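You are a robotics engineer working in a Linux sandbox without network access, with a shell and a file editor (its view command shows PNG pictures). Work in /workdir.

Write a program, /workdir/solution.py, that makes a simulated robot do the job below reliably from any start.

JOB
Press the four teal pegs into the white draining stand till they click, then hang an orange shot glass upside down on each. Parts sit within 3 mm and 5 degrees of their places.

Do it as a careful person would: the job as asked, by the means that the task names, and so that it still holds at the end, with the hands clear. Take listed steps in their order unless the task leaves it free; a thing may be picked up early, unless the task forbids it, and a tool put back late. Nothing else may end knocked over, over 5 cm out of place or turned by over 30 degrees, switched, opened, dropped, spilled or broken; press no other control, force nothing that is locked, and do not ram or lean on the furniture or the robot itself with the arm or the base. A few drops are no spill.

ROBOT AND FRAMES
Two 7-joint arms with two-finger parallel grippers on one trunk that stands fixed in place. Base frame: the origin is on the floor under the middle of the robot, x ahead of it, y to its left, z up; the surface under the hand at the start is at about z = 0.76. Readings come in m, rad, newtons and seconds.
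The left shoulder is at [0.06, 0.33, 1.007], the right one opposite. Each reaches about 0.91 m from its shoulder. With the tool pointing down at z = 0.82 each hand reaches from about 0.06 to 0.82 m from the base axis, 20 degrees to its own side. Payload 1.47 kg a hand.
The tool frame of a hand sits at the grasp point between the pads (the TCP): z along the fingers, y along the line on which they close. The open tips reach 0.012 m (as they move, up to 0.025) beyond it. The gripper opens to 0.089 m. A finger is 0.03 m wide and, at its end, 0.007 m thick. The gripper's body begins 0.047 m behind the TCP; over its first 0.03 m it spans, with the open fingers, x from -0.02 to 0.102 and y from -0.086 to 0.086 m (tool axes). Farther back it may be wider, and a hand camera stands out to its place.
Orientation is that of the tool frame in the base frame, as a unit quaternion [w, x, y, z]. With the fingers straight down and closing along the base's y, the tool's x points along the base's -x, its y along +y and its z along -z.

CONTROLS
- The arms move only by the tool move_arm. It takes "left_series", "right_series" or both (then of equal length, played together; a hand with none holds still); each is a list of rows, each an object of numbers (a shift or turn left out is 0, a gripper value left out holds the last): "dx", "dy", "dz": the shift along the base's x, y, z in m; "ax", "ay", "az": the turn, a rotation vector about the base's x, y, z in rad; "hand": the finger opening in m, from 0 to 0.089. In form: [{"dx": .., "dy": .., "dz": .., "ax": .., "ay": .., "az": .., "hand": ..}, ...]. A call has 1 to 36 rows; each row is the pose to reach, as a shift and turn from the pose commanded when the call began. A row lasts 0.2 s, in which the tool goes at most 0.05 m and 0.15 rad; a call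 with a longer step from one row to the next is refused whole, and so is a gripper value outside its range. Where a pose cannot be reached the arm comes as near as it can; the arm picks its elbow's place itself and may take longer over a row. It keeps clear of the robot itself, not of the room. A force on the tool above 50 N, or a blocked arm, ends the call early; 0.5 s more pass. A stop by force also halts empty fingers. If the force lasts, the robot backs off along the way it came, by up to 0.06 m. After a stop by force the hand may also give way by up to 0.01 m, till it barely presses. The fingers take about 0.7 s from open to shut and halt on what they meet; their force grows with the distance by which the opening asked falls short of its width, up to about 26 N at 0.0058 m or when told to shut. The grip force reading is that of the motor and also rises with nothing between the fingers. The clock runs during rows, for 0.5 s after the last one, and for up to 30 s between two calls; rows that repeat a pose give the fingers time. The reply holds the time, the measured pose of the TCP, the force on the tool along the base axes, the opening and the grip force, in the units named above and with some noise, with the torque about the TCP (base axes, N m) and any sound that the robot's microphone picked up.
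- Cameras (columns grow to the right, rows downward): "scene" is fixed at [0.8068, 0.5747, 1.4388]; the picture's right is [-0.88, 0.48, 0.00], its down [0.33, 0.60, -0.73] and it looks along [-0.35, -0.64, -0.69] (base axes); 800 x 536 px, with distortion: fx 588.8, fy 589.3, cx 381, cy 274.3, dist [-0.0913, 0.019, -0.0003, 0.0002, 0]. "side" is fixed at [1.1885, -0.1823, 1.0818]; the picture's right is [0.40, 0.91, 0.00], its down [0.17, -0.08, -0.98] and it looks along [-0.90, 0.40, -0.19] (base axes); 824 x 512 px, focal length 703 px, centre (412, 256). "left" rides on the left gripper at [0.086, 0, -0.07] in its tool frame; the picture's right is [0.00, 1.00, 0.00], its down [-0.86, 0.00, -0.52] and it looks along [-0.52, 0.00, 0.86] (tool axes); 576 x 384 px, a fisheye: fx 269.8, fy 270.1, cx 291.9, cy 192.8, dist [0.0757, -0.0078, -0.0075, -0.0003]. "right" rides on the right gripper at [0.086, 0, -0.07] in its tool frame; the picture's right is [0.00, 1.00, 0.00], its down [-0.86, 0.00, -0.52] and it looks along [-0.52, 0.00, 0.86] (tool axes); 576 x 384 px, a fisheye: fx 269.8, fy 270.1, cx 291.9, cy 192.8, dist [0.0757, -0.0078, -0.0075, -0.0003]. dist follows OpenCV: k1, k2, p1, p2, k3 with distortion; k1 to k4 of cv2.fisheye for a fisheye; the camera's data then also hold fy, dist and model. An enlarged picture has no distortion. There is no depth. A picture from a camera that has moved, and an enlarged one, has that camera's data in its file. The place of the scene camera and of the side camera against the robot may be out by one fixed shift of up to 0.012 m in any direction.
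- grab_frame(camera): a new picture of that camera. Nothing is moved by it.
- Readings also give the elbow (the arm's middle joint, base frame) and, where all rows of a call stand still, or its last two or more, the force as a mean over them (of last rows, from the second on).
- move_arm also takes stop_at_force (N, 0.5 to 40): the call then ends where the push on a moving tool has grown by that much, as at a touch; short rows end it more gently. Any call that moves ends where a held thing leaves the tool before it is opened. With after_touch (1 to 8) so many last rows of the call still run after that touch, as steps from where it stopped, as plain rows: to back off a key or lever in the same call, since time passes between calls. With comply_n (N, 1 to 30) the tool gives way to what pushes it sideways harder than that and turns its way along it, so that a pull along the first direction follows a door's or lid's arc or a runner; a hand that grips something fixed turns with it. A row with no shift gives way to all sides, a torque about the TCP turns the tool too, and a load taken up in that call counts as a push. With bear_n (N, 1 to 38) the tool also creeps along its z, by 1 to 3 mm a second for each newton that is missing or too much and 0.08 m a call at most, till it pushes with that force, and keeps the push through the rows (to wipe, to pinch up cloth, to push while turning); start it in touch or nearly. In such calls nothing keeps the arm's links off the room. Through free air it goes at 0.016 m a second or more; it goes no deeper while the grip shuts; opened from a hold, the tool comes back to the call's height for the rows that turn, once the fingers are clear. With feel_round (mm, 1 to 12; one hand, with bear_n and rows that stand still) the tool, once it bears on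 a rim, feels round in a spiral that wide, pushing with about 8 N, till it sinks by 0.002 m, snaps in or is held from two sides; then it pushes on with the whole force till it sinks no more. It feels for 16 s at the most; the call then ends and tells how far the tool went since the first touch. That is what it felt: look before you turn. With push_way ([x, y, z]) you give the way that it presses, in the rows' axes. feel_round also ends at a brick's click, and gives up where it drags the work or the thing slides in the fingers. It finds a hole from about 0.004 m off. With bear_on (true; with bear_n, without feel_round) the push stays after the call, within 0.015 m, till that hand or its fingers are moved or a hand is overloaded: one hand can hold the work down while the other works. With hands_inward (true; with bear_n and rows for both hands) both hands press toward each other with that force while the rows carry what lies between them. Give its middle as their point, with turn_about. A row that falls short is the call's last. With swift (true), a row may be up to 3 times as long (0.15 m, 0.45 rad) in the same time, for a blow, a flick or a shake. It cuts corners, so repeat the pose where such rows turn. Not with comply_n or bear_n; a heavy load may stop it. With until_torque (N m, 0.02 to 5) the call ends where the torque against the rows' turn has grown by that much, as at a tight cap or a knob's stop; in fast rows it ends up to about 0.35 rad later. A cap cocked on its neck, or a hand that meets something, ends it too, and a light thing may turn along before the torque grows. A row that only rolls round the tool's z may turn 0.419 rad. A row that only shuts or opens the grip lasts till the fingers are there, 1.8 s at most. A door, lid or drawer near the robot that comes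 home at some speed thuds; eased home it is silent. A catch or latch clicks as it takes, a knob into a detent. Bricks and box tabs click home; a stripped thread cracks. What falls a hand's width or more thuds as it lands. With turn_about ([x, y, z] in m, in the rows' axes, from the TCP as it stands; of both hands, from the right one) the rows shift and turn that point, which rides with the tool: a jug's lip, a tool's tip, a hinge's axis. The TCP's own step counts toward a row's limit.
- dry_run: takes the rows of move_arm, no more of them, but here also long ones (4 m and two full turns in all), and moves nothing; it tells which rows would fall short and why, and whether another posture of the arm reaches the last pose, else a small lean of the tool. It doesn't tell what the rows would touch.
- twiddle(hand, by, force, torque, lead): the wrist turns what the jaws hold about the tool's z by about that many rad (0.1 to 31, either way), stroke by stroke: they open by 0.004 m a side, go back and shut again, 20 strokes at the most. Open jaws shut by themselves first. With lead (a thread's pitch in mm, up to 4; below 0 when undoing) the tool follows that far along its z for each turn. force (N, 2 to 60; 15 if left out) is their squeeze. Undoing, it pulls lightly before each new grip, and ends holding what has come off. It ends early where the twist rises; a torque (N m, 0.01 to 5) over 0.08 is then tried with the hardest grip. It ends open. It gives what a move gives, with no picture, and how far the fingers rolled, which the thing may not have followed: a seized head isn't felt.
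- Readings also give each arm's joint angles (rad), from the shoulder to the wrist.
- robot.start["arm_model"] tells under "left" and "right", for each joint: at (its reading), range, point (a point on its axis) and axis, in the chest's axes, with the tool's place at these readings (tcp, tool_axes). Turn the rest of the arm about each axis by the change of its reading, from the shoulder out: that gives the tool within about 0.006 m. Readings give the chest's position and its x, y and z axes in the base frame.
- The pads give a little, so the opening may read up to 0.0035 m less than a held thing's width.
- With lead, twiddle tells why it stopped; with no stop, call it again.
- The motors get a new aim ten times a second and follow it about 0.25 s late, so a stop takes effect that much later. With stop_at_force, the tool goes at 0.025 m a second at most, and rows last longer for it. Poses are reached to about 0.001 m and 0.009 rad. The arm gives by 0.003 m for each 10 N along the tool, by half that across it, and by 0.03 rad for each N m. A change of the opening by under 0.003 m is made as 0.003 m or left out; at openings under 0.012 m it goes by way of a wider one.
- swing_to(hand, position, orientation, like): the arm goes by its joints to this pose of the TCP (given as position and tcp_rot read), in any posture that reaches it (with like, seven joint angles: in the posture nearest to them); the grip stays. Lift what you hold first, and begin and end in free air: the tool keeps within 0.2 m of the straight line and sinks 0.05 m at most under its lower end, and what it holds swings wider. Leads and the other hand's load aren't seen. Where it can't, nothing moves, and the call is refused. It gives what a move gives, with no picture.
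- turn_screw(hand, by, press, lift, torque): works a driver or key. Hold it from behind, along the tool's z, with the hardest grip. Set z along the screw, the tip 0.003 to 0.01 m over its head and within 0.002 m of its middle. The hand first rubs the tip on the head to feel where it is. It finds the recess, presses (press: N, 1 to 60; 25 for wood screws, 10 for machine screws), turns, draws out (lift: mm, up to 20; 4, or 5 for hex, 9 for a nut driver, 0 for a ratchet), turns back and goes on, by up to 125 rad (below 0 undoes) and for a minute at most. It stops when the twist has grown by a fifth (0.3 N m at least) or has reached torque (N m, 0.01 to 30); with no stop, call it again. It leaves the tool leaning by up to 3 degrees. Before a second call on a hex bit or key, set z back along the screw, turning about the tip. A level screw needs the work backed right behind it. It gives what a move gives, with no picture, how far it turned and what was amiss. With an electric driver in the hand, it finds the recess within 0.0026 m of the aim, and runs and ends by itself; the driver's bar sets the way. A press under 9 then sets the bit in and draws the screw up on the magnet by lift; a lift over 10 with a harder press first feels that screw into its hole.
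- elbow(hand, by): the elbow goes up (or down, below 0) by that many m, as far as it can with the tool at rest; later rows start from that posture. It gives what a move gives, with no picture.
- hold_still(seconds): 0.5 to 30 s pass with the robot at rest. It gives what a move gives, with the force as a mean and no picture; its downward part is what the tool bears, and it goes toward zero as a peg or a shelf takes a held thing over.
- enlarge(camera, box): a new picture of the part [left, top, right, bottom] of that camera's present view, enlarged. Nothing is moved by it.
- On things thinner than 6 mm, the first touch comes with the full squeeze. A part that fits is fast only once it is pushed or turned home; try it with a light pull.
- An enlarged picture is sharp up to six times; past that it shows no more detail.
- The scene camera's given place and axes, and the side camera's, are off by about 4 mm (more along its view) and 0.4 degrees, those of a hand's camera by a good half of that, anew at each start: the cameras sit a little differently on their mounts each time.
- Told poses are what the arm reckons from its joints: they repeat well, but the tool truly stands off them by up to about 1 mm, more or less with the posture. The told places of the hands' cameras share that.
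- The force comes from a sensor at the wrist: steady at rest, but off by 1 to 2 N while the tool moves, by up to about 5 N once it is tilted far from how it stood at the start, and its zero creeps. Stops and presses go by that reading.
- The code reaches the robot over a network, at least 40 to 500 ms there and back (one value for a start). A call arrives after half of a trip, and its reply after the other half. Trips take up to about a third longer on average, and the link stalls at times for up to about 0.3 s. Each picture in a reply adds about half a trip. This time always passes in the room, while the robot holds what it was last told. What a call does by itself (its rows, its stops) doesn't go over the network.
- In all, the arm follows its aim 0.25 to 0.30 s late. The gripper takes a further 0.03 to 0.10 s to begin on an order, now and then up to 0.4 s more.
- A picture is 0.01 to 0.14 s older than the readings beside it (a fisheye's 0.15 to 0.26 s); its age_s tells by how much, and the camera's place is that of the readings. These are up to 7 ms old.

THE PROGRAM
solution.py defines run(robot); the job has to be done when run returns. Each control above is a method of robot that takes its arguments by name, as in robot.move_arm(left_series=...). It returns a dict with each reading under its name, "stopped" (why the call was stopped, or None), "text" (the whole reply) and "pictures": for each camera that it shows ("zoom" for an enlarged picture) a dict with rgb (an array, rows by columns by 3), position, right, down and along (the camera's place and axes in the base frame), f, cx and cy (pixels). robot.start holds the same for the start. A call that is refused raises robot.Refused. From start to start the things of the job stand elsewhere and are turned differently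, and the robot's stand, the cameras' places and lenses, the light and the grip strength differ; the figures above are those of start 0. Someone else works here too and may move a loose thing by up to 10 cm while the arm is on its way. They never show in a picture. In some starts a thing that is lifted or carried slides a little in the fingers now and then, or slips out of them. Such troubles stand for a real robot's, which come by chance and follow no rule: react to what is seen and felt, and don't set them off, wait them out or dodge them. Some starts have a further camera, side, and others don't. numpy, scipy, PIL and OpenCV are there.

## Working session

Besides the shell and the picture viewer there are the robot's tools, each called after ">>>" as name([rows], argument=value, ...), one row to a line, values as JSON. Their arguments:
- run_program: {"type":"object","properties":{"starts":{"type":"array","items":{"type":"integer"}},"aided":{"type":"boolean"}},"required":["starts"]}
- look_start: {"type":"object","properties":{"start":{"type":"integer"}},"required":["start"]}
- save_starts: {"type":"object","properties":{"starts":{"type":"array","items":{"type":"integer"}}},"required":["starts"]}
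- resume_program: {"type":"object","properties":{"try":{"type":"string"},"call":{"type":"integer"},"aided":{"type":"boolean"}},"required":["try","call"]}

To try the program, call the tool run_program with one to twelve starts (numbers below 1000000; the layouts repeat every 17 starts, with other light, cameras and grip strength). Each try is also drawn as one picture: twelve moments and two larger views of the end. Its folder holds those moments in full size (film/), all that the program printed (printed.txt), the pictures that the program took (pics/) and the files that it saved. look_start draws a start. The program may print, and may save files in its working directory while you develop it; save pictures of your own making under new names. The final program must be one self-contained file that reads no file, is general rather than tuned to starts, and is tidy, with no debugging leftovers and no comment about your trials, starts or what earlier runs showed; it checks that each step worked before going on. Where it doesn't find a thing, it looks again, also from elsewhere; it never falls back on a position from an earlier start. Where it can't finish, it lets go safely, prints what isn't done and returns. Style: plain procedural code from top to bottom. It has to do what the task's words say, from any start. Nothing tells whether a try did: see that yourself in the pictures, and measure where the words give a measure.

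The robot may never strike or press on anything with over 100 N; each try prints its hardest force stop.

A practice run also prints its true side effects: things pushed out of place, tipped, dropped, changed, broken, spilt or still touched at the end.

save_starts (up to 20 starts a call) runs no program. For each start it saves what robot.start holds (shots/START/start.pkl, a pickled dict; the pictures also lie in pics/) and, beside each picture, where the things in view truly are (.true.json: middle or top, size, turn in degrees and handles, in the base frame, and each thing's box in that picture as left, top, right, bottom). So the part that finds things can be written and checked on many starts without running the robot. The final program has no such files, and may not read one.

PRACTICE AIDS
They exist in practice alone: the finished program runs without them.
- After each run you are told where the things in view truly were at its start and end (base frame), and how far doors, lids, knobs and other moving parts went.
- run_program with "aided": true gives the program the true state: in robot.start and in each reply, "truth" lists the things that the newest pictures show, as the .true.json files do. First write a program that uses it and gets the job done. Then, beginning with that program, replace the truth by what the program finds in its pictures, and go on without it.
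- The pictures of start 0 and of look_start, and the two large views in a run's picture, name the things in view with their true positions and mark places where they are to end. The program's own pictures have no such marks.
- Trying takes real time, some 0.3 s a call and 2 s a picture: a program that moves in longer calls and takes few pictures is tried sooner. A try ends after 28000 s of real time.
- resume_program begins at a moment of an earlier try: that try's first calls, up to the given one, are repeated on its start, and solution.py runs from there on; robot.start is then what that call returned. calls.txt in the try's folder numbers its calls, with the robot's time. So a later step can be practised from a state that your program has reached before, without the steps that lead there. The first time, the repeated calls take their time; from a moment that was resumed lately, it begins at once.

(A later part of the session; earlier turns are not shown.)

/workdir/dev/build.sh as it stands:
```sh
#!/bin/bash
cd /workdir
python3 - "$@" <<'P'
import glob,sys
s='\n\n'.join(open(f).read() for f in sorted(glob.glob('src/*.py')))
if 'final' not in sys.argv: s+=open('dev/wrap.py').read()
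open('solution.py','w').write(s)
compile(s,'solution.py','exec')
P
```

```bash
cd /workdir && cat src/5_job.py
```

```text
# ---------------------------------------------------------------- grips

# A grip can put the thing in its place, or pass it to the other hand, or at least get it out of a tight spot.
PLACING, PASSING, FREEING = range(3)
# Kind; use; where along the axis the pads lie; the width between them; then, the better ones first:
# leans from the axis, how far the fingertips go past it, how much wider the jaws open.
GRIPS = [("peg", PLACING, 0.0765, 0.027, (30, 40), (0.0128,), (0.018, 0.01)),
         ("peg", PASSING, 0.034, 0.014, (90, 105, 75, 120, 60), (0.008, 0.005, 0.002), (0.026, 0.014, 0.008)),
         ("peg", PASSING, 0.0125, 0.0216, (160, 145), (0.012,), (0.018,)),
         ("peg", FREEING, 0.051, 0.014, (90,), (0.007, 0.004), (0.014, 0.008)),
         ("peg", FREEING, 0.006, 0.0216, (90, 120), (0.007, 0.004), (0.014, 0.008)),
         ("peg", FREEING, 0.082, 0.027, (90, 60), (0.008, 0.004), (0.014, 0.008)),
         ("peg", FREEING, 0.0405, LENGTH["peg"], (90,), (0.007, 0.004), (0.008,)),
         ("glass", PLACING, 0.052, 0.04, (30, 40), (0.012,), (0.022, 0.012)),
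         ("glass", PASSING, 0.01, 0.045, (160, 145), (0.0113,), (0.021, 0.011)),
         ("glass", PASSING, 0.014, 0.045, (90, 105, 120, 75, 135), (0.01, 0.004), (0.021, 0.011)),
         ("glass", FREEING, 0.05, 0.04, (90, 60), (0.008, 0.003), (0.018, 0.01))]
# How things rest on the table, the steadier ways first: the height of their origin and their axis.
RESTS = {"peg": [(0.0104, [1, 0, 0.04])], "glass": [(0.0, Z), (0.064, -Z), (0.023, [1, 0, -0.0625])]}
FINGER_CORNER = np.array([-0.0135, 0.0, 0.0245])
STEADY_PRESS, HARDEST_PRESS = 24.0, 38.0
PATIENCE = 24


@functools.lru_cache(maxsize=None)
def grips(kind, use):
    """Ways to hold the thing, each with the tool's pose in the thing's frame."""
    found = []
    for _, _, height, width, leans, pasts, gaps in (g for g in GRIPS if g[:2] == (kind, use)):
        end_to_end = width == LENGTH[kind]
        rolls = (86, 90, 94, 266, 270, 274) if end_to_end else (0,) if use == PLACING else (0, 180)
        offsets = (0.0, 0.004, -0.004, 0.008, -0.008) if end_to_end else (0.0,)
        for lean, past, heading, roll, offset in itertools.product(leans, pasts, range(0, 360, 15), rolls, offsets):
            rotation = pointing(heading, lean) @ turn(np.radians(roll) * Z)
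            pose = pose_of(height * Z + rotation @ [offset, 0, past - reach_of_tips(width)], rotation)
            found.append({"pose": pose, "width": width, "gaps": gaps, "use": use,
                          "reluctance": 0.2 * leans.index(lean) + 0.5 * pasts.index(past) + 30 * abs(offset)})
    return found


def way_up(tool):
    """Upward, within the plane of the pads."""
    return unit(Z - tool[2, 1] * tool[:3, 1])


def forward_of(tool):
    return unit(tool[:3, 2] * [1, 1, 0])


def choose_grip(w, hand, thing, use, margin):
    """The easiest grip that the hand gets to with this margin all round, or None."""
    options = [grip for grip in grips(thing["kind"], use) if (thing["pose"] @ grip["pose"])[2, 2] < -0.6]
    if not options:
        return None
    tools = np.array([thing["pose"] @ grip["pose"] for grip in options])
    strain = postures(w.arms[hand], tools, FIRST_GUESSES[::3])[1] + 2 * np.abs(tools[:, 2, 1])
    costs = [(strain[i] + grip["reluctance"] + 0.3 * j, i, gap) for i, grip in enumerate(options)
             for j, gap in enumerate(grip["gaps"]) if np.isfinite(strain[i])]
    for cost, i, gap in sorted(costs):
        opening = round(options[i]["width"] + gap, 3)
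        stages = [(0.0, round(options[i]["width"] + 0.008, 3))] + [(up, opening) for up in (0.0, 0.012, 0.03, 0.06)]
        if all(room_distance(w, place(tools[i], hand_points(width)) + up * way_up(tools[i])) > margin for up, width in stages):
            return dict(options[i], opening=opening, cost=cost)
    return None


def choose_socket(w, hand, kind, in_hand, opening, sockets):
    """The socket that this hand serves most easily, its outer ones first, and the thing's turn there; or None."""
    options = [(k, turn(np.radians(heading) * Z)) for k in sockets for heading in range(0, 360, 10)]
    tools = np.array([pose_of(seat(w, kind, k), rotation) @ np.linalg.inv(in_hand) for k, rotation in options])
    costs = postures(w.arms[hand], tools, FIRST_GUESSES[3:4])[1] - 3 * SIDE[hand] * (tools[:, 1, 3] - w.stand[1, 3])
    for i in np.argsort(costs)[:np.isfinite(costs).sum()]:
        if room_distance(w, place(tools[i], hand_points(opening))) > 0.003:
            return {"socket": options[i][0], "turn": options[i][1], "across": hand != HANDS[options[i][0] < 2]}
    return None


def choose_pick(w, kind, sockets):
    """Which thing to take next, with which hand and grip: awkward ones first, while both hands have sockets left."""
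    usual = grips(kind, PLACING)[0]
    places = {hand: choose_socket(w, hand, kind, np.linalg.inv(usual["pose"]), 0.05, sockets) for hand in HANDS}
    loose = [thing for thing in w.things if thing["kind"] == kind and socket_of(w, thing) is None]
    loose.sort(key=lambda t: abs(t["pose"][2, 2]) - abs(t["pose"][1, 3] - w.stand[1, 3]))
    for margin, uses, thing in itertools.product((0.003, 0.002, 0.0007), ((PLACING, PASSING), (FREEING,)), loose):
        plans = []
        for hand, use in itertools.product(HANDS, uses):
            end = places[hand if use == PLACING else OTHER[hand]]
            grip = (end or use != PLACING) and choose_grip(w, hand, thing, use, margin)
            if grip:
                plans.append((grip["cost"] + (end["across"] if end else 10) + 5 * use, hand, grip))
        if plans:
            _, hand, grip = min(plans, key=lambda plan: plan[0])
            return hand, thing, grip
    return choose_obstacle(w, kind, loose)


def choose_obstacle(w, kind, blocked):
    """A loose thing of the other kind close to one that can't be taken, with a hand and grip to move it away; or None."""
    others = [thing for thing in w.things if thing["kind"] != kind and socket_of(w, thing) is None]
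    for thing, other in itertools.product(blocked, others):
        if np.linalg.norm(middle(kind, thing["pose"]) - middle(other["kind"], other["pose"])) < 0.075:
            for hand, use in itertools.product(HANDS, (PLACING, PASSING, FREEING)):
                if grip := choose_grip(w, hand, other, use, 0.0015):
                    return hand, other, grip
    return None


# ---------------------------------------------------------------- taking, handing over and putting down

def close_on(w, hand, thing, grip):
    play(w, hand, [{"hand": 0.0}])
    if abs(width_of(w, hand) - grip["width"]) > 0.0045:
        set_width(w, hand, grip["opening"])
        raise Setback(f"the {hand} hand didn't get hold of the {thing['kind']}")
    tool = tool_pose(w, hand)
    centred = shifted(thing["pose"], -local(tool, place(thing["pose"], grip["pose"][:3, 3]))[1] * tool[:3, 1])
    w.held[hand] = dict(grip, kind=thing["kind"], in_hand=np.linalg.inv(tool) @ centred, setbacks=0)
    w.things = [other for other in w.things if other is not thing]


def let_go(w, hand):
    thing, w.held[hand] = w.held[hand], None
    set_width(w, hand, thing["opening"])


def back_out(w, hand, step=0.02):
    """Leave a tight place by the way noted on going in."""
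    way_out, w.way_out[hand] = w.way_out[hand], None
    if way_out is not None:
        glide(w, hand, [way_out], step)


def reach_for(w, hand, thing, grip):
    """Go over the thing, look, go down with care and shut the fingers on it."""
    goal = thing["pose"] @ grip["pose"]
    up = way_up(goal)
    park(w, OTHER[hand])
    set_width(w, hand, grip["opening"])
    travel(w, hand, shifted(goal, 0.09 * up), then=[goal])
    for height in (0.09, 0.035):
        glide(w, hand, [shifted(thing["pose"] @ grip["pose"], height * up)], 0.02)
        find_again(look_at(w, hand, [(thing["kind"], thing["pose"])]), thing)
        w.way_out[hand] = shifted(thing["pose"] @ grip["pose"], 0.11 * up)
    goal = thing["pose"] @ grip["pose"]
    glide(w, hand, [shifted(goal, 0.025 * up)], within=0.001)
    glide(w, hand, [goal], 0.003, within=0.001, stop_at_force=4)
    close_on(w, hand, thing, grip)


def pick_up(w, hand, thing, grip):
    reach_for(w, hand, thing, grip)
    glide(w, hand, [shifted(tool_pose(w, hand), 0.02 * way_up(tool_pose(w, hand)))], 0.004)
    back_out(w, hand)
    measure_held(w, hand, [look_at(w, hand, [held_at(w, hand)])])


def choose_rest(w, hand):
    """The poses of the tool and of its load for leaving that on the bare table in front of the board."""
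    thing = w.held[hand]
    taken = np.array([middle(other["kind"], other["pose"])[:2] for other in w.things] + [w.stand[:2, 3]])
    spots = [np.array([w.board[0, 3] - back, SIDE[hand] * y]) for back in (0.21, 0.26) for y in (0.04, 0.12, -0.04, -0.12, 0.2)]
    spot = max(spots, key=lambda spot: min(np.linalg.norm(taken - spot, axis=1).min(), 0.11))
    tools, rests, costs = [], [], []
    for rank, (height, axis) in enumerate(RESTS[thing["kind"]]):
        for heading, spin in itertools.product(np.radians(range(0, 360, 30)), np.radians(range(0, 360, 10))):
            rest = along(np.r_[spot, TABLE + height], axis) @ pose_of(0 * Z, turn(spin * Z))
            rest = moved(thing["kind"], rest, np.r_[spot - middle(thing["kind"], rest)[:2], 0, heading * Z])
            tool = rest @ np.linalg.inv(thing["in_hand"])
            if tool[2, 2] < -0.3:
                low = place(tool, hand_points(round(thing["width"], 3)))[:, 2].min() - TABLE
                tools.append(shifted(tool, max(-low, 0) * Z))
                rests.append(squared(thing["kind"], rest))
                costs.append(2 * rank + 400 * max(0.003 - low, 0) + 2 * abs(tool[2, 1]))
    costs = costs + postures(w.arms[hand], np.array(tools), FIRST_GUESSES[::3])[1]
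    for i in np.argsort(costs)[:np.isfinite(costs).sum()]:
        if room_distance(w, place(tools[i], hand_points(thing["opening"])) + 0.01 * Z) > 0.008:
            return tools[i], rests[i]
    raise Setback(f"there is no room to put the {thing['kind']} down")


def set_down(w, hand):
    kind, (goal, rest) = w.held[hand]["kind"], choose_rest(w, hand)
    park(w, OTHER[hand])
    travel(w, hand, shifted(goal, 0.06 * Z), then=[goal])
    w.way_out[hand] = shifted(goal, 0.09 * way_up(goal))
    glide(w, hand, [shifted(goal, 0.02 * Z)], 0.01)
    touch_down(w, hand, goal, 2.5)
    let_go(w, hand)
    w.things.append({"kind": kind, "pose": rest})
    back_out(w, hand, 0.01)


def grips_beside(thing):
    """The placing grips that the other hand can take while this one holds the thing."""
    giver = np.vstack([hand_points(round(thing[key], 3)) for key in ("width", "opening")])
    giver, options = local(thing["in_hand"], giver), []
    for grip in grips(thing["kind"], PLACING):
        points = local(grip["pose"], giver)
        gap = min(hand_distance(points, grip["width"] + grip["gaps"][0]), hand_distance(points, grip["width"]),
                  hand_distance(points + 0.03 * Z, grip["width"] + grip["gaps"][0]))
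        if gap > 0.003:
            options.append(dict(grip, opening=round(grip["width"] + grip["gaps"][0], 3),
                                cost=grip["reluctance"] + 150 * max(0.012 - gap, 0)))
    return options


def drawn_back(tool, by=0.09):
    return shifted(tool, -by * tool[:3, 2])


def strain_in_and_out(arm, tools):
    return np.maximum(postures(arm, tools)[1], postures(arm, [drawn_back(tool) for tool in tools])[1])


def choose_meeting(w, giver):
    """How the thing is held out between the arms, and the grip with which the other hand takes it; or None."""
    thing, taker, plans = w.held[giver], OTHER[giver], []
    options = sorted(grips_beside(thing), key=lambda grip: grip["cost"])
    poses = []
    for heading, rise, spin in itertools.product(range(45, 150, 25), (-30, -5, 20, 45), range(0, 360, 30)):
        axis = turn(np.radians(heading) * SIDE[taker] * Z) @ turn(-np.radians(rise) * Y) @ X
        poses.append(along(MEETING - LENGTH[thing["kind"]] / 2 * axis, axis) @ pose_of(0 * Z, turn(np.radians(spin) * Z)))
    tools = np.array(poses) @ np.linalg.inv(thing["in_hand"])
    strain = strain_in_and_out(w.arms[giver], tools) + np.where(tools[:, 2, 2] < 0.1, 0, np.inf)
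    pairs = [(i, grip) for i in np.argsort(strain)[:40] for grip in options[:16]]
    if pairs:
        takes = np.array([poses[i] @ grip["pose"] for i, grip in pairs])
        costs = strain_in_and_out(w.arms[taker], takes) + [strain[i] + grip["cost"] for i, grip in pairs]
        for j in np.argsort(costs)[:np.isfinite(costs).sum()]:
            i, grip = pairs[j]
            stations = [drawn_back(tool, by) for tool in (tools[i], takes[j]) for by in (0.0, 0.09)]
            if all(room_distance(w, place(tool, hand_points(0.066))) > 0.02 for tool in stations):
                return tools[i], grip
    return None


def hand_over(w, giver, offer, grip):
    taker, kind = OTHER[giver], w.held[giver]["kind"]
    park(w, taker)
    travel(w, giver, offer, then=[drawn_back(offer)])
    set_width(w, taker, grip["opening"])
    measure_held(w, giver, [look_at(w, giver, [held_at(w, giver)])])
    goal = held_at(w, giver)[1] @ grip["pose"]
    travel(w, taker, drawn_back(goal), then=[goal])
    w.way_out[taker] = tool_pose(w, taker)
    glide(w, taker, [drawn_back(goal, 0.04)], 0.02)
    measure_held(w, giver, [look_at(w, hand, [held_at(w, giver)]) for hand in HANDS])
    goal = held_at(w, giver)[1] @ grip["pose"]
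    glide(w, taker, [drawn_back(goal, 0.03)], within=0.001)
    glide(w, taker, [goal], 0.004, within=0.001, stop_at_force=4)
    close_on(w, taker, {"kind": kind, "pose": held_at(w, giver)[1]}, grip)
    w.way_out = {taker: None, giver: drawn_back(offer)}
    let_go(w, giver)
    back_out(w, giver)
    measure_held(w, taker, [look_at(w, hand, [held_at(w, taker)]) for hand in HANDS])


# ---------------------------------------------------------------- pegs and glasses

def insert_peg(w, hand, k, rotation):
    """Put the held peg into the socket as far as it goes freely, and let go of it."""
    def over_socket():
        return pose_of(place(w.stand, SOCKETS[k]), rotation) @ np.linalg.inv(w.held[hand]["in_hand"])

    aside = 0.016 * Z - 0.026 * forward_of(over_socket())
    park(w, OTHER[hand])
    travel(w, hand, shifted(over_socket(), aside), then=[shifted(over_socket(), -SPIGOT * Z)])
    for nudge in 0.001 * np.array([0 * X, 0 * X, X, -X, Y, -Y]):
        socket = {"kind": "socket", "pose": pose_of(place(w.stand, SOCKETS[k]))}
        view = look_at(w, hand, [held_at(w, hand), ("socket", socket["pose"])])
        measure_held(w, hand, [view])
        find_again(view, socket)
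        w.stand = shifted(w.stand, socket["pose"][:3, 3] - place(w.stand, SOCKETS[k]))
        goal = shifted(over_socket(), nudge)
        w.way_out[hand] = shifted(goal, 0.02 * Z)
        glide(w, hand, [shifted(goal, 0.016 * Z), shifted(goal, 0.006 * Z)], 0.01, within=0.0004)
        clicks = w.clicks
        if touch_down(w, hand, shifted(goal, (0.002 - SPIGOT) * Z), 5) < 0.0035:
            let_go(w, hand)
            w.things.append({"kind": "peg", "pose": pose_of(seat(w, "peg", k))})
            w.clicked |= {k} if w.clicks > clicks else set()
            w.way_out[hand] = shifted(goal, 0.035 * Z)
            return back_out(w, hand)
        back_out(w, hand, 0.005)
        glide(w, hand, [shifted(goal, aside)], 0.01)
    raise Setback("a peg doesn't go into its socket")


def press_peg(w, k):
    """Press on the peg's head with the shut fingers, a little harder at each step, till it clicks."""
    peg, hand = placed(w, "peg")[k], HANDS[k < 2]
    x, y, _ = peg["pose"][:3, 3] - w.arms[hand]["points"][0]
    rotation = pointing(np.degrees(np.arctan2(y, x)), 30)

    def on_head():
        return pose_of(np.r_[peg["pose"][:2, 3], seat(w, "peg", k)[2] + LENGTH["peg"] + 0.001] - rotation @ FINGER_CORNER, rotation)

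    park(w, OTHER[hand])
    set_width(w, hand, 0.045)
    travel(w, hand, shifted(on_head(), 0.02 * Z))
    find_again(look_at(w, hand, [("peg", peg["pose"])]), peg)
    set_width(w, hand, 0.0)
    goal, w.way_out[hand] = on_head(), shifted(on_head(), 0.04 * Z)
    glide(w, hand, [shifted(goal, 0.012 * Z)], within=0.001)
    unloaded, clicks, pushed = w.reading[hand + "_force"][2], w.clicks, np.zeros(6)
    if abs(touch_down(w, hand, goal, 3)) > 0.0045:
        raise Setback("a peg's head isn't at the height that it should have")
    force, stopped = 0.0, None
    while w.clicks == clicks and not stopped and force < STEADY_PRESS and pushed[2] > -0.04:
        step = 0.8 * difference(tool_pose(w, hand), goal)
        step[2] = -0.0025
        stopped = play(w, hand, [row_of(step)])
        pushed, force = pushed + step, w.reading[hand + "_force"][2] - unloaded
    if w.clicks == clicks and not stopped:
        stopped = play(w, hand, [{}] * 10, bear_n=HARDEST_PRESS, push_way=[0, 0, -1])
        pushed[2] *= HARDEST_PRESS / max(force, STEADY_PRESS)
    if not stopped:
        play(w, hand, [row_of(-share * pushed) for share in np.linspace(0.2, 1, 5)])
    w.presses[k] += 1
    if w.clicks > clicks or w.presses[k] >= 3:
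        w.clicked.add(k)
    if w.clicks == clicks:
        print(f"Peg {k + 1} didn't click under the hardest press.")
    back_out(w, hand)


def lower_glass(w, hand, peg, rotation):
    """Lower the held glass over the peg till it rests on the head; let go and see where it hangs."""
    goal = pose_of(place(peg["pose"], (LENGTH["peg"] - GLASS_DEPTH) * Z), rotation) @ np.linalg.inv(w.held[hand]["in_hand"])
    w.way_out[hand] = shifted(goal, (GLASS_DEPTH + 0.015) * Z)
    glide(w, hand, [shifted(goal, 0.009 * Z)], 0.005, within=0.0005, stop_at_force=3)
    touch_down(w, hand, goal, 2.5)
    let_go(w, hand)
    glass = {"kind": "glass", "pose": pose_of(place(peg["pose"], (LENGTH["peg"] - GLASS_DEPTH) * Z), rotation)}
    w.things.append(glass)
    w.way_out[hand] = shifted(goal, 0.05 * Z)
    back_out(w, hand, 0.01)
    find_again(look_at(w, hand, [("glass", glass["pose"])]), glass)


def hang_glass(w, hand, k, rotation):
    peg = placed(w, "peg")[k]

    def over_peg():
        return pose_of(place(peg["pose"], (LENGTH["peg"] + 0.015) * Z), rotation) @ np.linalg.inv(w.held[hand]["in_hand"])

    park(w, OTHER[hand])
    travel(w, hand, shifted(over_peg(), -0.05 * forward_of(over_peg())), then=[shifted(over_peg(), -0.07 * Z)])
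    view = look_at(w, hand, [held_at(w, hand), ("peg", peg["pose"])])
    measure_held(w, hand, [view])
    find_again(view, peg)
    glide(w, hand, [over_peg()], 0.02, within=0.001)
    lower_glass(w, hand, peg, rotation)


def off_centre(w):
    """The sockets whose glasses don't hang well enough on the middle of their pegs."""
    pegs = placed(w, "peg")
    return [k for k, glass in placed(w, "glass").items()
            if k in pegs and np.linalg.norm((glass["pose"] - pegs[k]["pose"])[:2, 3]) > 0.0018]


def centre_glass(w, k):
    glass, hand = placed(w, "glass")[k], HANDS[k < 2]
    glass["pose"] = pose_of(np.r_[glass["pose"][:2, 3], seat(w, "glass", k)[2]])
    grip = choose_grip(w, hand, glass, PLACING, 0.002)
    if grip is None:
        raise Setback("a hanging glass can't be taken hold of")
    reach_for(w, hand, glass, grip)
    lower_glass(w, hand, placed(w, "peg")[k], np.eye(3))


# ---------------------------------------------------------------- the job

def use_held(w, hand, kind, sockets):
    """Put the held thing in its place, or else pass it on, or else put it down to be taken anew."""
    thing = w.held[hand]
    if thing["kind"] == kind and thing["setbacks"] < 2:
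        if thing["use"] == PLACING:
            if end := choose_socket(w, hand, kind, thing["in_hand"], thing["opening"], sockets):
                return (insert_peg if kind == "peg" else hang_glass)(w, hand, end["socket"], end["turn"])
        elif meeting := choose_meeting(w, hand):
            return hand_over(w, hand, *meeting)
    return set_down(w, hand)


def next_step(w):
    kind = "peg" if len(w.clicked) < 4 else "glass"
    sockets = [k for k in range(4) if k not in placed(w, kind)]
    holding = [hand for hand in HANDS if w.held[hand]]
    unpressed = [k for k in placed(w, "peg") if k not in w.clicked]
    if holding:
        use_held(w, holding[0], kind if sockets else None, sockets)
    elif unpressed:
        press_peg(w, unpressed[0])
    elif not sockets:
        centre_glass(w, off_centre(w)[0])
    elif plan := choose_pick(w, kind, sockets):
        pick_up(w, *plan)
    else:
        raise Setback(f"no {kind} can be taken")


def shortfalls(w):
    """What isn't done, in words."""
    if w.stand is None:
        return ["the stand hasn't been found"]
    return ([f"socket {k + 1} has no peg pressed home" for k in range(4) if k not in w.clicked]
            + [f"socket {k + 1} has no glass" for k in range(4) if k not in placed(w, "glass")]
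            + [f"the glass at socket {k + 1} hangs off centre" for k in off_centre(w)])


def begin(robot):
    w = SimpleNamespace(robot=robot, reading=robot.start, stand=None, board=None, things=[], calibrated=False,
                        clicks=0, clicked=set(), presses=[0] * 4, held=dict.fromkeys(HANDS), way_out=dict.fromkeys(HANDS),
                        camera_errors=dict.fromkeys(HANDS, np.zeros(6)))
    w.arms = {hand: arm_model(robot.start, hand) for hand in HANDS}
    w.mounts = {hand: np.linalg.inv(tool_pose(w, hand)) @ camera_pose(robot.start["pictures"][hand]) for hand in HANDS}
    return w


def work(w):
    """Take step after step; look the table over first, after each setback and at the end. Give up if nothing is gained."""
    fewest, idle, sure = 8, 0, False
    while idle < PATIENCE:
        try:
            if not sure or not shortfalls(w):
                for hand in HANDS:
                    back_out(w, hand)
                survey(w)
                if not shortfalls(w):
                    return
            sure = True
            next_step(w)
        except (Setback, w.robot.Refused) as setback:
            print(f"Setback: {setback}.")
            sure, idle = False, idle + 1
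            for thing in filter(None, w.held.values()):
                thing["setbacks"] += 1
        left = len(shortfalls(w)) if w.stand is not None else 8
        fewest, idle = (left, 0) if left < fewest else (fewest, idle + 1)


def run(robot):
    w = begin(robot)
    work(w)
    for step, hand in itertools.product((back_out, set_down, park), HANDS):
        try:
            if w.held[hand] or step is not set_down:
                step(w, hand)
        except (Setback, robot.Refused) as setback:
            print(f"Setback: {setback}.")
    print("Not done: " + "; ".join(shortfalls(w)) + "." if shortfalls(w) else "All four pegs are home and bear their glasses.")
```

```bash
cd /workdir && cat dev/wrap.py; cat dev/rep.py; cat dev/stat.py; df -h /workdir | tail -1; ls runs | tail -30
```

```text
# ================= development wrapper =================
import pickle as _pk, time as _tm, traceback as _tb
np.set_printoptions(precision=4, suppress=True, linewidth=200)
_D = SimpleNamespace(w=None, truth=None, views=[], log=open("log.txt", "w"), t0=_tm.time(), tag="", depth=0)
def _p(*a):
    t = _D.w.reading["time_s"] if _D.w else 0
    print("%6.1f" % t, *a, file=_D.log, flush=True)
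_NAME = {"peg": "teal peg", "glass": "orange shot glass", "stand": "white draining stand", "socket": "white draining stand"}
def _err(kind, pose):
    if not _D.truth: return ""
    L = [t for t in _D.truth if t["name"] == _NAME[kind]]
    if not L: return "(unseen)"
    m = middle(kind, pose)
    if kind in ("socket", "stand"):
        t = L[0]; P = pose_of([t["centre"][0], t["centre"][1], SOCKET_TOP], turn(np.radians(t["yaw"] + 90) * Z))
        c = min(place(P, SOCKETS), key=lambda s: np.linalg.norm(s - m)) if kind == "socket" else P[:3, 3]
        return "err%s yaw%s" % (((m - c) * 1000).round(1), t["yaw"])
    t = min(L, key=lambda t: np.linalg.norm(m - t["centre"]))
    return "err%s tilt%.0f/%s" % (((m - t["centre"]) * 1000).round(1), angle(pose[:3, 2] * (1 if kind == "peg" else -1), Z), t["tilt"])
def _wrap(name, after=None, before=None):
    f = globals()[name]
    def g(*a, **k):
        if before: before(*a, **k)
        r = f(*a, **k)
        if after: after(r, *a, **k)
        return r
    globals()[name] = g
def _b(w, *a): _D.w = w
_wrap("begin", after=lambda w, r: _b(w))
_mv = make_view
def make_view(picture, hand):
    v = _mv(picture, hand); v["tool"] = tool_pose(_D.w, hand); v["width"] = width_of(_D.w, hand); v["n"] = len(_D.views)
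    _D.views.append({"jpg": cv2.imencode(".jpg", v["rgb"], [cv2.IMWRITE_JPEG_QUALITY, 97])[1]}); _D.live.append(v)
    if len(_D.live) > 60 or (_D.live[0]["n"] < v["n"] - 3 and not _D.surveying): _flush(3)
    return v
_D.live = []; _D.surveying = False
def _flush(keep):
    while len(_D.live) > keep:
        v = _D.live.pop(0); d = _D.views[v["n"]]
        d.update({k: x for k, x in v.items() if k not in ("maps", "rgb", "free")}); d["mask"] = cv2.imencode(".png", v["free"])[1]; d["truth"] = _D.truths[v["n"]]
_sv = survey
def survey(w):
    _flush(0); _D.surveying = True; _D.surveys = getattr(_D, "surveys", 0) + 1
    try: return _sv(w)
    finally: _D.surveying = False; _flush(0); _D.last = None
class _Robot:
    def __init__(s, r): s.r = r; s.start = r.start; s.Refused = r.Refused; s.n = 0
    def __getattr__(s, name):
        def g(**k):
            r = getattr(s.r, name)(**k); s.n += 1
            if name == "enlarge":
                _D.truth = r.get("truth"); r["pictures"]["zoom"]["truth"] = _D.truth; _D.truths.append(_D.truth)
            x = [l for l in r["text"].split("\n") if not l.startswith(("left_", "right_", "chest", "time_s", "left joints", "right joints", "stops so far"))]
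            x = [l.replace("the force on the tool changed by as much as was asked", "touch")[:150] for l in x]
            if name == "dry_run":
                if "every row is in reach" not in r["text"]: _p("   dry:", r["text"][:160].replace("\n", " | "))
            elif name != "enlarge" and (x or name == "swing_to"):
                _p("   #%d" % s.n, name, [h for h in HANDS if h + "_series" in k], x, "F", r["left_force"], r["right_force"], "w", r["left_width"], r["right_width"])
            return r
        return g
_D.truths = []
_fit = fit; _D.last = None
def fit(views, kind, pose, *a, **k):
    r = _fit(views, kind, pose, *a, **k)
    if _D.last is None: _D.last = (views, kind, pose, r)
    elif r[1] > _D.last[3][1]: _D.last = _D.last[:3] + (r,)
    return r
def _show(tag, *a):
    views, kind, p0, (p1, sc) = _D.last
    if tag == "held" and _D.w.held[a[1]]: p1 = held_at(_D.w, a[1])[1]; sc = match(views, kind, p1, EDGES[kind])[0]
    for v in views: v.setdefault("fits", []).append((tag, kind, p0, p1, sc))
    _p("  ", tag, kind, "v%s" % [v["n"] for v in views], "score %.2f" % sc, "moved%s %.1fdeg" % (((middle(kind, p1) - middle(kind, p0)) * 1000).round(1), angle(p0[:3, 2], p1[:3, 2])), _err(kind, p1))
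def _guard(name, tag):
    f = globals()[name]
    def g(*a, **k):
        _D.last = None
        try: return f(*a, **k)
        finally: _show(tag, *a)
    globals()[name] = g
_guard("find_again", "again"); _guard("measure_held", "held")
def _stock(r, w, views):
    _p("STOCK", r, "stand", w.stand[:2, 3], _err("stand", w.stand), "cam", (w.camera_errors["left"] * 1000).round(1), (w.camera_errors["right"] * 1000).round(1), "clicked", w.clicked)
    keep = _D.truth; _D.truth = [t for v in views for t in (_D.truths[v["n"]] or [])]
    for t in w.things: _p("     ", t["kind"], middle(t["kind"], t["pose"]).round(3), t["pose"][:3, 2].round(2), socket_of(w, t), _err(t["kind"], t["pose"]))
    _D.truth = keep
_wrap("take_stock", after=_stock)
_wrap("find_pegs", after=lambda r, v: _p("   peg scores", [round(float(s), 2) for s, p in r]))
_wrap("find_glasses", after=lambda r, v: _p("   glass scores", {tuple(middle("glass", p).round(2)[:2].tolist()): round(float(s), 2) for s, p in sorted(r, key=lambda f: f[0])}))
_wrap("find_flat", after=lambda r, v, kind, *a: _p("   flat", kind, r[0][:2, 3], "%.2f" % r[1]))
_wrap("pick_up", before=lambda w, h, t, g: _p("PICK #%d" % w.robot.n, h, t["kind"], middle(t["kind"], t["pose"]).round(3), "z", (t["pose"] @ g["pose"])[:3, 2].round(2), "open", g["opening"], "cost %.2f" % g["cost"], "rel %.1f" % g["reluctance"], "use", g["use"], g["width"]))
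_wrap("close_on", after=lambda r, w, h, t, g: _p("   closed", h, width_of(w, h), "F", w.reading["left_force"], w.reading["right_force"]))
for _n in ("hand_over", "insert_peg", "press_peg", "hang_glass", "set_down", "centre_glass", "survey"):
    if _n in globals(): _wrap(_n, before=lambda w, *a, _n=_n: _p(_n.upper(), "#%d" % w.robot.n, [x for x in a if isinstance(x, (str, int))]))
_gl = glide
def glide(w, hand, path, step=0.04, within=0.003, **o):
    n = w.robot.n; _gl(w, hand, path, step, within, **o)
    d = difference(tool_pose(w, hand), path[-1])
    if within < 0.0009 or (within < 0.002 and np.linalg.norm(d[:3]) > 0.0012): _p("      glide within", within, "calls", w.robot.n - n, "miss", (d[:3] * 1000).round(1), np.degrees(d[3:]).round(1))
_lg = let_go
def let_go(w, hand):
    kind, pose = held_at(w, hand); _p("   let go", hand, kind, "origin", pose[:3, 3], "tilt %.1f" % angle(pose[:3, 2], Z), "F", w.reading[hand + "_force"]); return _lg(w, hand)
_si = Setback.__init__
def _init(s, *a): _si(s, *a); _p("SETBACK", *a)
Setback.__init__ = _init
_run = run
def run(robot):
    try: _run(_Robot(robot))
    except Exception: _p(_tb.format_exc()); print(_tb.format_exc()[-700:])
    import resource
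    _p("END real %.0f cpu %.0f mem %d" % (_tm.time() - _D.t0, _tm.process_time(), resource.getrusage(resource.RUSAGE_SELF).ru_maxrss >> 10))
    _flush(0); _pk.dump(_D.views, open("views.pkl", "wb"))
import glob,sys,re
for d in sorted(glob.glob(f'runs/{sys.argv[1]}_start*'),key=lambda d:int(d.split('start')[1])):
    try: L=open(d+'/log.txt').read().splitlines()
    except Exception: print(d,'no log'); continue
    s=int(d.split('start')[1]); n=lambda k:sum(k in l for l in L)
    print(f'{s}(L{s%17})','surveys',n('SURVEY'),'setdown',n('SET_DOWN'),'centre',n('CENTRE_GLASS'),L[-1].strip()[:48],'|',open(d+'/printed.txt').read().strip().splitlines()[-1][:90])
    for l in L:
        if 'SETBACK' in l or 'Traceback' in l: print('     ',l[:150])
import re,glob,collections,sys,numpy as np
D=collections.defaultdict(list); C=collections.Counter(); snaps=[]; odd=[]
for f in sorted(sum((glob.glob(f'runs/{r}*/log.txt') for r in sys.argv[1:]),[])):
    tag=''; n=0
    for l in open(f):
        m=re.search(r'(again|held) (\w+) v\[(.*?)\] score ([-\d.]+) moved\[(.*?)\] ([\d.]+)deg(?: err\[(.*?)\])?',l)
        if m:
            mv=np.array(m[5].split(),float); e=np.array(m[7].split(),float) if m[7] else np.zeros(3)
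            D[m[1],m[2],m[3].count(',')+1].append((float(m[4]),np.linalg.norm(mv),float(m[6]),np.linalg.norm(e[:2])))
            if np.linalg.norm(mv)>4.5 or float(m[6])>5 or np.linalg.norm(e)>4.5 or float(m[4])<0.4: odd.append((f[5:-8],tag,l.strip()[:130]))
        m=re.match(r' *[\d.]+ ([A-Z_]{4,})',l)
        if m: tag=m[1]; C[tag]+=1; n=0
        if 'touch' in l:
            n+=1
            if n>1 or tag in('PICK','HAND_OVER','SURVEY'): odd.append((f[5:-8],tag,'touch %d'%n,l[:14]))
        for k in('blocked','swing_to','dry:','thud','force on','left the'):
            if k in l: C[k]+=1
        if 'heard' in l and 'snap' not in l or 'blocked' in l: odd.append((f[5:-8],tag,l.strip()[:170]))
        if 'snap' in l: snaps.append(max(float(x.split(',')[2]) for x in re.findall(r'\[(-?[\d.]+, -?[\d.]+, -?[\d.]+)\]',l)))
for k,v in sorted(D.items()):
    v=np.array(v); print(k,len(v),'score',np.percentile(v[:,0],[0,5,50]).round(2),'moved',np.percentile(v[:,1],[50,90,100]).round(1),'deg',np.percentile(v[:,2],[90,100]).round(1),'errxy',np.percentile(v[:,3],[50,90,100]).round(1))
print(dict(C)); print('snaps',np.sort(snaps).round().astype(int))
for o in odd: print(*o)
/dev/vda        252G  2.9G   79G   4% /
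007_start13
007_start14
007_start15
007_start16
009_start7
010_start0
010_start12
010_start14
010_start15
010_start2
010_start3
011_start14
012_start18
012_start20
012_start21
012_start22
012_start23
012_start26
012_start30
012_start31
012_start32
012_start33
013_start25
013_start27
013_start28
013_start34
013_start36
013_start39
013_start48
013_start49
```

```bash
cd /workdir && grep -n -A14 "CENTRE_GLASS" runs/013_start48/log.txt | cut -c1-200 | head -70; echo; tail -22 runs/013_start25/log.txt | cut -c1-200
```

```text
172: 716.8 CENTRE_GLASS #480 [1]
173- 727.0    again glass v[103] score 0.67 moved[-0.3  0.2  0. ] 0.0deg err[0.5 1.1 0.5] tilt180/180
174- 728.7    again glass v[104] score 0.59 moved[0.2 0.  0. ] 0.0deg err[0.8 1.1 0.5] tilt180/180
175- 734.2    closed right 0.0408 F [0.1, 0.7, -0.4] [-1.0, 0.5, 0.9]
176- 737.5       glide within 0.0005 calls 3 miss [ 0.4 -0.3  0.1] [ 0. -0.  0.]
177- 737.5    #496 move_arm ['right'] ["stopped in row 9 (right hand): touch; the commanded pose now lies on the row's line, as far along as the tool got"] F [0.2, 0.7, -0.4] [-1.3, 0.6, 1.7] w 0.062 
178- 740.0    let go right glass origin [ 0.7657 -0.1068  0.8036] tilt 0.0 F [-1.3, 0.6, 1.7]
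179- 743.1    again glass v[105] score 0.63 moved[-0.4  0.7  0. ] 0.0deg err[1.5 1.7 0.5] tilt180/180
180- 743.1 SURVEY #499 []
181- 756.5    flat stand [ 0.7656 -0.0695] 0.45
182- 756.5    flat board [ 0.6902 -0.0695] 0.77
183- 801.9    flat stand [ 0.7655 -0.0696] 0.46
184- 801.9    flat board [ 0.6905 -0.0691] 0.81
185- 801.9 STOCK True stand [ 0.7655 -0.0696] err[0.5 0.4 0. ] yaw-90.0 cam [-0.2 -1.4 -5.1 -0.3  1.  -3.1] [ 0.   0.2  2.7 -0.9  4.8  2.7] clicked {0, 1, 2, 3}
186- 801.9       peg [ 0.766 -0.184  0.818] [0. 0. 1.] 0 err[ 0.7  0.4 -0.5] tilt0/0
--
194: 801.9 CENTRE_GLASS #559 [1]
195- 808.5    again glass v[136] score 0.72 moved[1.5 1.1 0. ] 0.0deg err[1.2 1.7 0.5] tilt180/180
196- 810.1    again glass v[137] score 0.62 moved[-0.6 -0.5  0. ] 0.0deg err[0.6 1.2 0.5] tilt180/180
197- 815.8    closed right 0.0404 F [-0.2, 0.6, -0.2] [-0.3, 1.3, 3.1]
198- 820.2       glide within 0.0005 calls 4 miss [-0.6  0.3  1.1] [-0.2  0.4 -0.5]
199- 820.2    #573 move_arm ['right'] ["stopped in row 8 (right hand): touch; the commanded pose now lies on the row's line, as far along as the tool got"] F [-0.1, 0.8, -0.2] [-0.9, 1.1, 1.3] w 0.062
200- 822.5    let go right glass origin [ 0.7658 -0.1072  0.8036] tilt 0.1 F [-0.9, 1.1, 1.3]
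201- 825.6    again glass v[138] score 0.63 moved[0.5 1.  0. ] 0.0deg err[1.  1.3 0.5] tilt180/180
202- 825.6 SURVEY #576 []
203- 839.0    flat stand [ 0.7656 -0.0694] 0.45
204- 839.0    flat board [ 0.6907 -0.069 ] 0.79
205- 885.0    flat stand [ 0.7654 -0.0698] 0.46
206- 885.0    flat board [ 0.6904 -0.069 ] 0.81
207- 885.0 STOCK True stand [ 0.7654 -0.0698] err[0.4 0.2 0. ] yaw-90.0 cam [-0.2 -1.4 -5.1 -0.3  1.  -3.1] [ 0.   0.2  2.7 -0.9  4.8  2.7] clicked {0, 1, 2, 3}
208- 885.0       peg [ 0.765 -0.184  0.818] [0. 0. 1.] 0 err[ 0.5  0.2 -0.5] tilt0/0

 573.0 HANG_GLASS #409 ['left', 2]
 585.7    held glass v[88] score 0.56 moved[ 0.7 -0.4  1.5] 1.2deg err[-0.  -0.2  0.6] tilt179/179
 585.7    again peg v[88] score 0.81 moved[ 1.  -0.1  0. ] 0.0deg err[ 0.1 -0.4 -0.5] tilt0/0
 594.6       glide within 0.0005 calls 4 miss [-0.2  0.1  0.6] [0.  0.4 0. ]
 594.6    #421 move_arm ['left'] ["stopped in row 9 (left hand): touch; the commanded pose now lies on the row's line, as far along as the tool got"] F [0.1, -0.7, 0.0] [-0.2, 0.3, 0.5] w 0.0396 0.066
 597.0    let go left glass origin [0.7661 0.0675 0.8042] tilt 0.3 F [0.1, -0.7, 0.0]
 599.8    again glass v[89] score 0.61 moved[0.4 0.2 0. ] 0.0deg err[-0.5 -0.2  0.5] tilt180/180
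 599.8 SURVEY #424 []
 609.1    flat stand [0.7647 0.0304] 0.43
 609.1    flat board [0.69   0.0304] 0.78
 652.0    flat stand [0.7651 0.0301] 0.45
 652.0    flat board [0.6903 0.0303] 0.80
 652.0 STOCK True stand [0.7651 0.0301] err[0.1 0.1 0. ] yaw-90.0 cam [ 0.1  0.5  2.4 -1.8  3.7 -2. ] [ 1.   0.6 -4.3 -1.2  3.6 -1.9] clicked {0, 1, 2, 3}
 652.0       peg [ 0.765 -0.084  0.818] [0. 0. 1.] 0 err[ 0.1  0.1 -0.5] tilt0/0
 652.0       glass [ 0.765 -0.085  0.835] [0.01 0.01 1.  ] 0 err[-0.7  0.7 -0.4] tilt180/180
 652.0       peg [ 0.765 -0.008  0.818] [0. 0. 1.] 1 err[ 0.1  0.1 -0.5] tilt0/0
 652.0       glass [ 0.764 -0.008  0.835] [-0.  0.  1.] 1 err[-0.6  0.   0.3] tilt180/180
 652.0       peg [0.765 0.068 0.818] [0. 0. 1.] 2 err[ 0.   0.1 -0.5] tilt0/0
 652.0       glass [0.765 0.068 0.835] [-0.01 -0.01  1.  ] 2 err[-1.4 -0.1  0.4] tilt179/180
 652.0       peg [0.765 0.144 0.818] [0. 0. 1.] 3 err[ 0.   0.1 -0.5] tilt0/0
 652.0       glass [0.764 0.144 0.835] [-0.01 -0.    1.  ] 3 err[-1.  -0.1 -0.2] tilt179/180
 658.7 END real 844 cpu 85 mem 288
```

```bash
cd /workdir && for f in runs/013*/log.txt; do echo $f; grep -A9 "HANG_GLASS\|CENTRE_GLASS" $f | grep -A3 "let go" | grep "again glass" | cut -c1-110; done; ls runs/013_start48; cat runs/013_start48/printed.txt
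```

```text
runs/013_start25/log.txt
 374.7    again glass v[59] score 0.56 moved[ 0.3 -0.7  0. ] 0.0deg err[0.5 0.5 0.5] tilt180/180
 383.4    again glass v[60] score 0.77 moved[-1.1 -0.5  0. ] 0.0deg err[-0.5 -0.5 -1.3] tilt0/0
 451.3    again glass v[69] score 0.57 moved[0.5 0.  0. ] 0.0deg err[1.5 0.  0.5] tilt180/180
 456.2    again glass v[70] score 0.78 moved[0.4 1.1 0. ] 0.0deg err[ 0.4  0.9 -0.4] tilt0/0
 527.4    again glass v[79] score 0.59 moved[-0.5  0.5  0. ] 0.0deg err[-0.4  0.   0.5] tilt180/180
 536.1    again glass v[80] score 0.82 moved[0.2 0.1 0. ] 0.0deg err[ 0.3 -0.  -1.5] tilt0/0
 599.8    again glass v[89] score 0.61 moved[0.4 0.2 0. ] 0.0deg err[-0.5 -0.2  0.5] tilt180/180
runs/013_start27/log.txt
 545.0    again glass v[66] score 0.66 moved[-0.1 -0.6  0. ] 0.0deg err[-1.3  0.5  0.5] tilt180/180
 551.7    again glass v[67] score 0.83 moved[-0.2  0.5  0. ] 0.0deg err[-1.  -0.  -0.2] tilt0/0
 641.2    again glass v[76] score 0.52 moved[-0.1  0.   0. ] 0.0deg err[-0.3 -1.   0.5] tilt180/180
 652.2    again glass v[77] score 0.83 moved[-0.4  0.1  0. ] 0.0deg err[-0.7 -0.5 -1. ] tilt0/0
 739.2    again glass v[86] score 0.54 moved[0.9 0.4 0. ] 0.0deg err[-0.7 -0.5  0.5] tilt180/180
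 745.8    again glass v[87] score 0.73 moved[ 0.7 -0.2  0. ] 0.0deg err[ 0.  -0.5 -0.7] tilt0/0
 828.0    again glass v[96] score 0.59 moved[-0.4  0.6  0. ] 0.0deg err[-1.3  0.5  0.5] tilt180/180
runs/013_start28/log.txt
 478.0    again glass v[67] score 0.69 moved[-0.4  0.7  0. ] 0.0deg err[-0.5  0.7  0.5] tilt180/180
 487.9    again glass v[68] score 0.88 moved[ 0.7 -0.9  0. ] 0.0deg err[ 0.4 -0.5  0.2] tilt0/0
 555.2    again glass v[77] score 0.67 moved[-0.5  0.5  0. ] 0.0deg err[-0.8  0.6  0.5] tilt180/180
 560.3    again glass v[78] score 0.87 moved[-0.6  0.1  0. ] 0.0deg err[-0.6  0.4 -0.4] tilt0/0
 631.7    again glass v[87] score 0.62 moved[1.3 0.1 0. ] 0.0deg err[1.2 0.3 0.5] tilt180/180
 641.6    again glass v[88] score 0.87 moved[-0.6  0.5  0. ] 0.0deg err[-0.5  0.5 -0.6] tilt0/0
 709.3    again glass v[97] score 0.63 moved[2.4 0.5 0. ] 0.0deg err[ 1.2 -0.4  0.5] tilt180/180
 712.6    again glass v[98] score 0.68 moved[-0.5  0.   0. ] 0.0deg err[ 0.8 -0.3  0.5] tilt180/180
 730.1    again glass v[100] score 0.66 moved[0.4 0.1 0. ] 0.0deg err[1.1 0.2 0.5] tilt180/180
runs/013_start34/log.txt
 405.0    again glass v[64] score 0.78 moved[-0.1  0.   0. ] 0.0deg err[-0.5  0.5  0.5] tilt180/180
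 413.3    again glass v[65] score 0.64 moved[-0.4 -0.   0. ] 0.2deg err[-0.5  0.1  1.1] tilt86/86
 471.3    again glass v[74] score 0.80 moved[-1.   0.1  0. ] 0.0deg err[-0.4  0.7  0.5] tilt180/180
 476.5    again glass v[75] score 0.89 moved[0.5 0.3 0. ] 0.0deg err[ 0.3  0.9 -0. ] tilt0/0
 543.8    again glass v[84] score 0.60 moved[ 0.1 -0.5  0. ] 0.0deg err[-0.1  0.   0.5] tilt180/180
 552.6    again glass v[85] score 0.89 moved[0.3 0.3 0. ] 0.0deg err[-0.1  0.7 -0.8] tilt0/0
 619.1    again glass v[94] score 0.65 moved[0.3 0.1 0. ] 0.0deg err[0.1 0.7 0.5] tilt180/180
runs/013_start36/log.txt
 437.6    again glass v[64] score 0.75 moved[ 0.7 -0.5  0. ] 0.0deg err[-0.9 -0.9  0.5] tilt180/180
 443.3    again glass v[65] score 0.90 moved[ 0.3 -0.3  0. ] 0.0deg err[ 0.4 -0.8 -0. ] tilt0/0
 516.8    again glass v[74] score 0.63 moved[ 0.1 -0.   0. ] 0.0deg err[ 0.  -0.8  0.5] tilt180/180
 526.2    again glass v[75] score 0.86 moved[-0.2  0.2  0. ] 0.0deg err[ 0.3 -0.3 -0.7] tilt0/0
 594.7    again glass v[84] score 0.65 moved[ 1.9 -0.2  0. ] 0.0deg err[ 0.3 -0.8  0.5] tilt180/180
 600.1    again glass v[85] score 0.85 moved[0.3 0.1 0. ] 0.0deg err[ 0.6 -0.5 -0. ] tilt0/0
 670.2    again glass v[94] score 0.64 moved[0.1 0.5 0. ] 0.0deg err[-0.1 -0.2  0.5] tilt180/180
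 681.1    again glass v[95] score 0.66 moved[-0.   0.3  0. ] 0.0deg err[ 0.3 -0.5  0.5] tilt180/180
 699.7    again glass v[97] score 0.66 moved[-0.  -0.1  0. ] 0.0deg err[ 0.4 -0.7  0.5] tilt180/180
runs/013_start39/log.txt
 440.4    again glass v[65] score 0.60 moved[-0.3  0.7  0. ] 0.0deg err[-0.1 -0.7  0.5] tilt180/180
 449.5    again glass v[66] score 0.86 moved[0.7 0.7 0. ] 0.0deg err[0.1 0.1 0.4] tilt0/0
 603.8    again glass v[107] score 0.65 moved[-0.5 -0.4  0. ] 0.0deg err[-0.4 -0.6  0.5] tilt180/180
 609.3    again glass v[108] score 0.85 moved[-0.4 -0.2  0. ] 0.0deg err[-0.4 -0.4  0.1] tilt0/0
 677.0    again glass v[117] score 0.67 moved[ 0.3 -0.7  0. ] 0.0deg err[-0.2 -1.   0.5] tilt180/180
 686.0    again glass v[118] score 0.87 moved[-0.1  0.3  0. ] 0.0deg err[-0.6 -0.5 -0.1] tilt0/0
 751.5    again glass v[127] score 0.66 moved[-0.7  0.5  0. ] 0.0deg err[-0.6 -0.   0.5] tilt180/180
runs/013_start48/log.txt
 496.2    again glass v[72] score 0.76 moved[ 0.3 -0.   0. ] 0.0deg err[0.6 1.6 0.5] tilt180/180
 503.1    again glass v[73] score 0.74 moved[-0.6 -2.2  0. ] 0.0deg err[ 0.4 -1.1 -0.7] tilt0/0
 567.9    again glass v[82] score 0.66 moved[ 0.1 -0.6  0. ] 0.0deg err[-0.2 -0.2  0.5] tilt180/180
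 572.9    again glass v[83] score 0.90 moved[ 0.1 -0.7  0. ] 0.0deg err[ 0.3 -0.2 -0. ] tilt0/0
 641.4    again glass v[92] score 0.64 moved[2.9 0.9 0. ] 0.0deg err[0.8 1.  0.5] tilt180/180
 646.7    again glass v[93] score 0.87 moved[ 0.3 -0.   0. ] 0.0deg err[ 0.7  0.7 -0.9] tilt0/0
 716.8    again glass v[102] score 0.68 moved[-0.2 -0.1  0. ] 0.0deg err[ 0.7 -0.2  0.5] tilt180/180
 727.0    again glass v[103] score 0.67 moved[-0.3  0.2  0. ] 0.0deg err[0.5 1.1 0.5] tilt180/180
 743.1    again glass v[105] score 0.63 moved[-0.4  0.7  0. ] 0.0deg err[1.5 1.7 0.5] tilt180/180
 825.6    again glass v[138] score 0.63 moved[0.5 1.  0. ] 0.0deg err[1.  1.3 0.5] tilt180/180
runs/013_start49/log.txt
 561.2    again glass v[75] score 0.59 moved[-0.3  0.3  0. ] 0.0deg err[-0.3 -0.2  0.5] tilt180/180
 572.1    again glass v[76] score 0.74 moved[ 1.  -1.5  0. ] 0.0deg err[ 0.8 -0.5 -1. ] tilt0/0
 640.7    again glass v[85] score 0.61 moved[-0.3  0.   0. ] 0.0deg err[-0.  -0.1  0.5] tilt180/180
 646.2    again glass v[86] score 0.76 moved[ 0.1 -0.9  0. ] 0.0deg err[-0.4 -0.3 -0.5] tilt0/0
 719.5    again glass v[95] score 0.63 moved[0.9 0.1 0. ] 0.0deg err[0.7 0.8 0.5] tilt180/180
 728.8    again glass v[96] score 0.78 moved[ 0.3 -0.5  0. ] 0.0deg err[-0.2 -0.2  0.1] tilt0/0
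 802.5    again glass v[105] score 0.64 moved[ 0.9 -0.5  0. ] 0.0deg err[-0.1  1.2  0.5] tilt180/180
calls.txt
film
film.png
log.txt
pics
printed.txt
solution.py
views.pkl
All four pegs are home and bear their glasses.
```

```bash
cd /workdir && dev/build.sh
```

```text
(no output)
```

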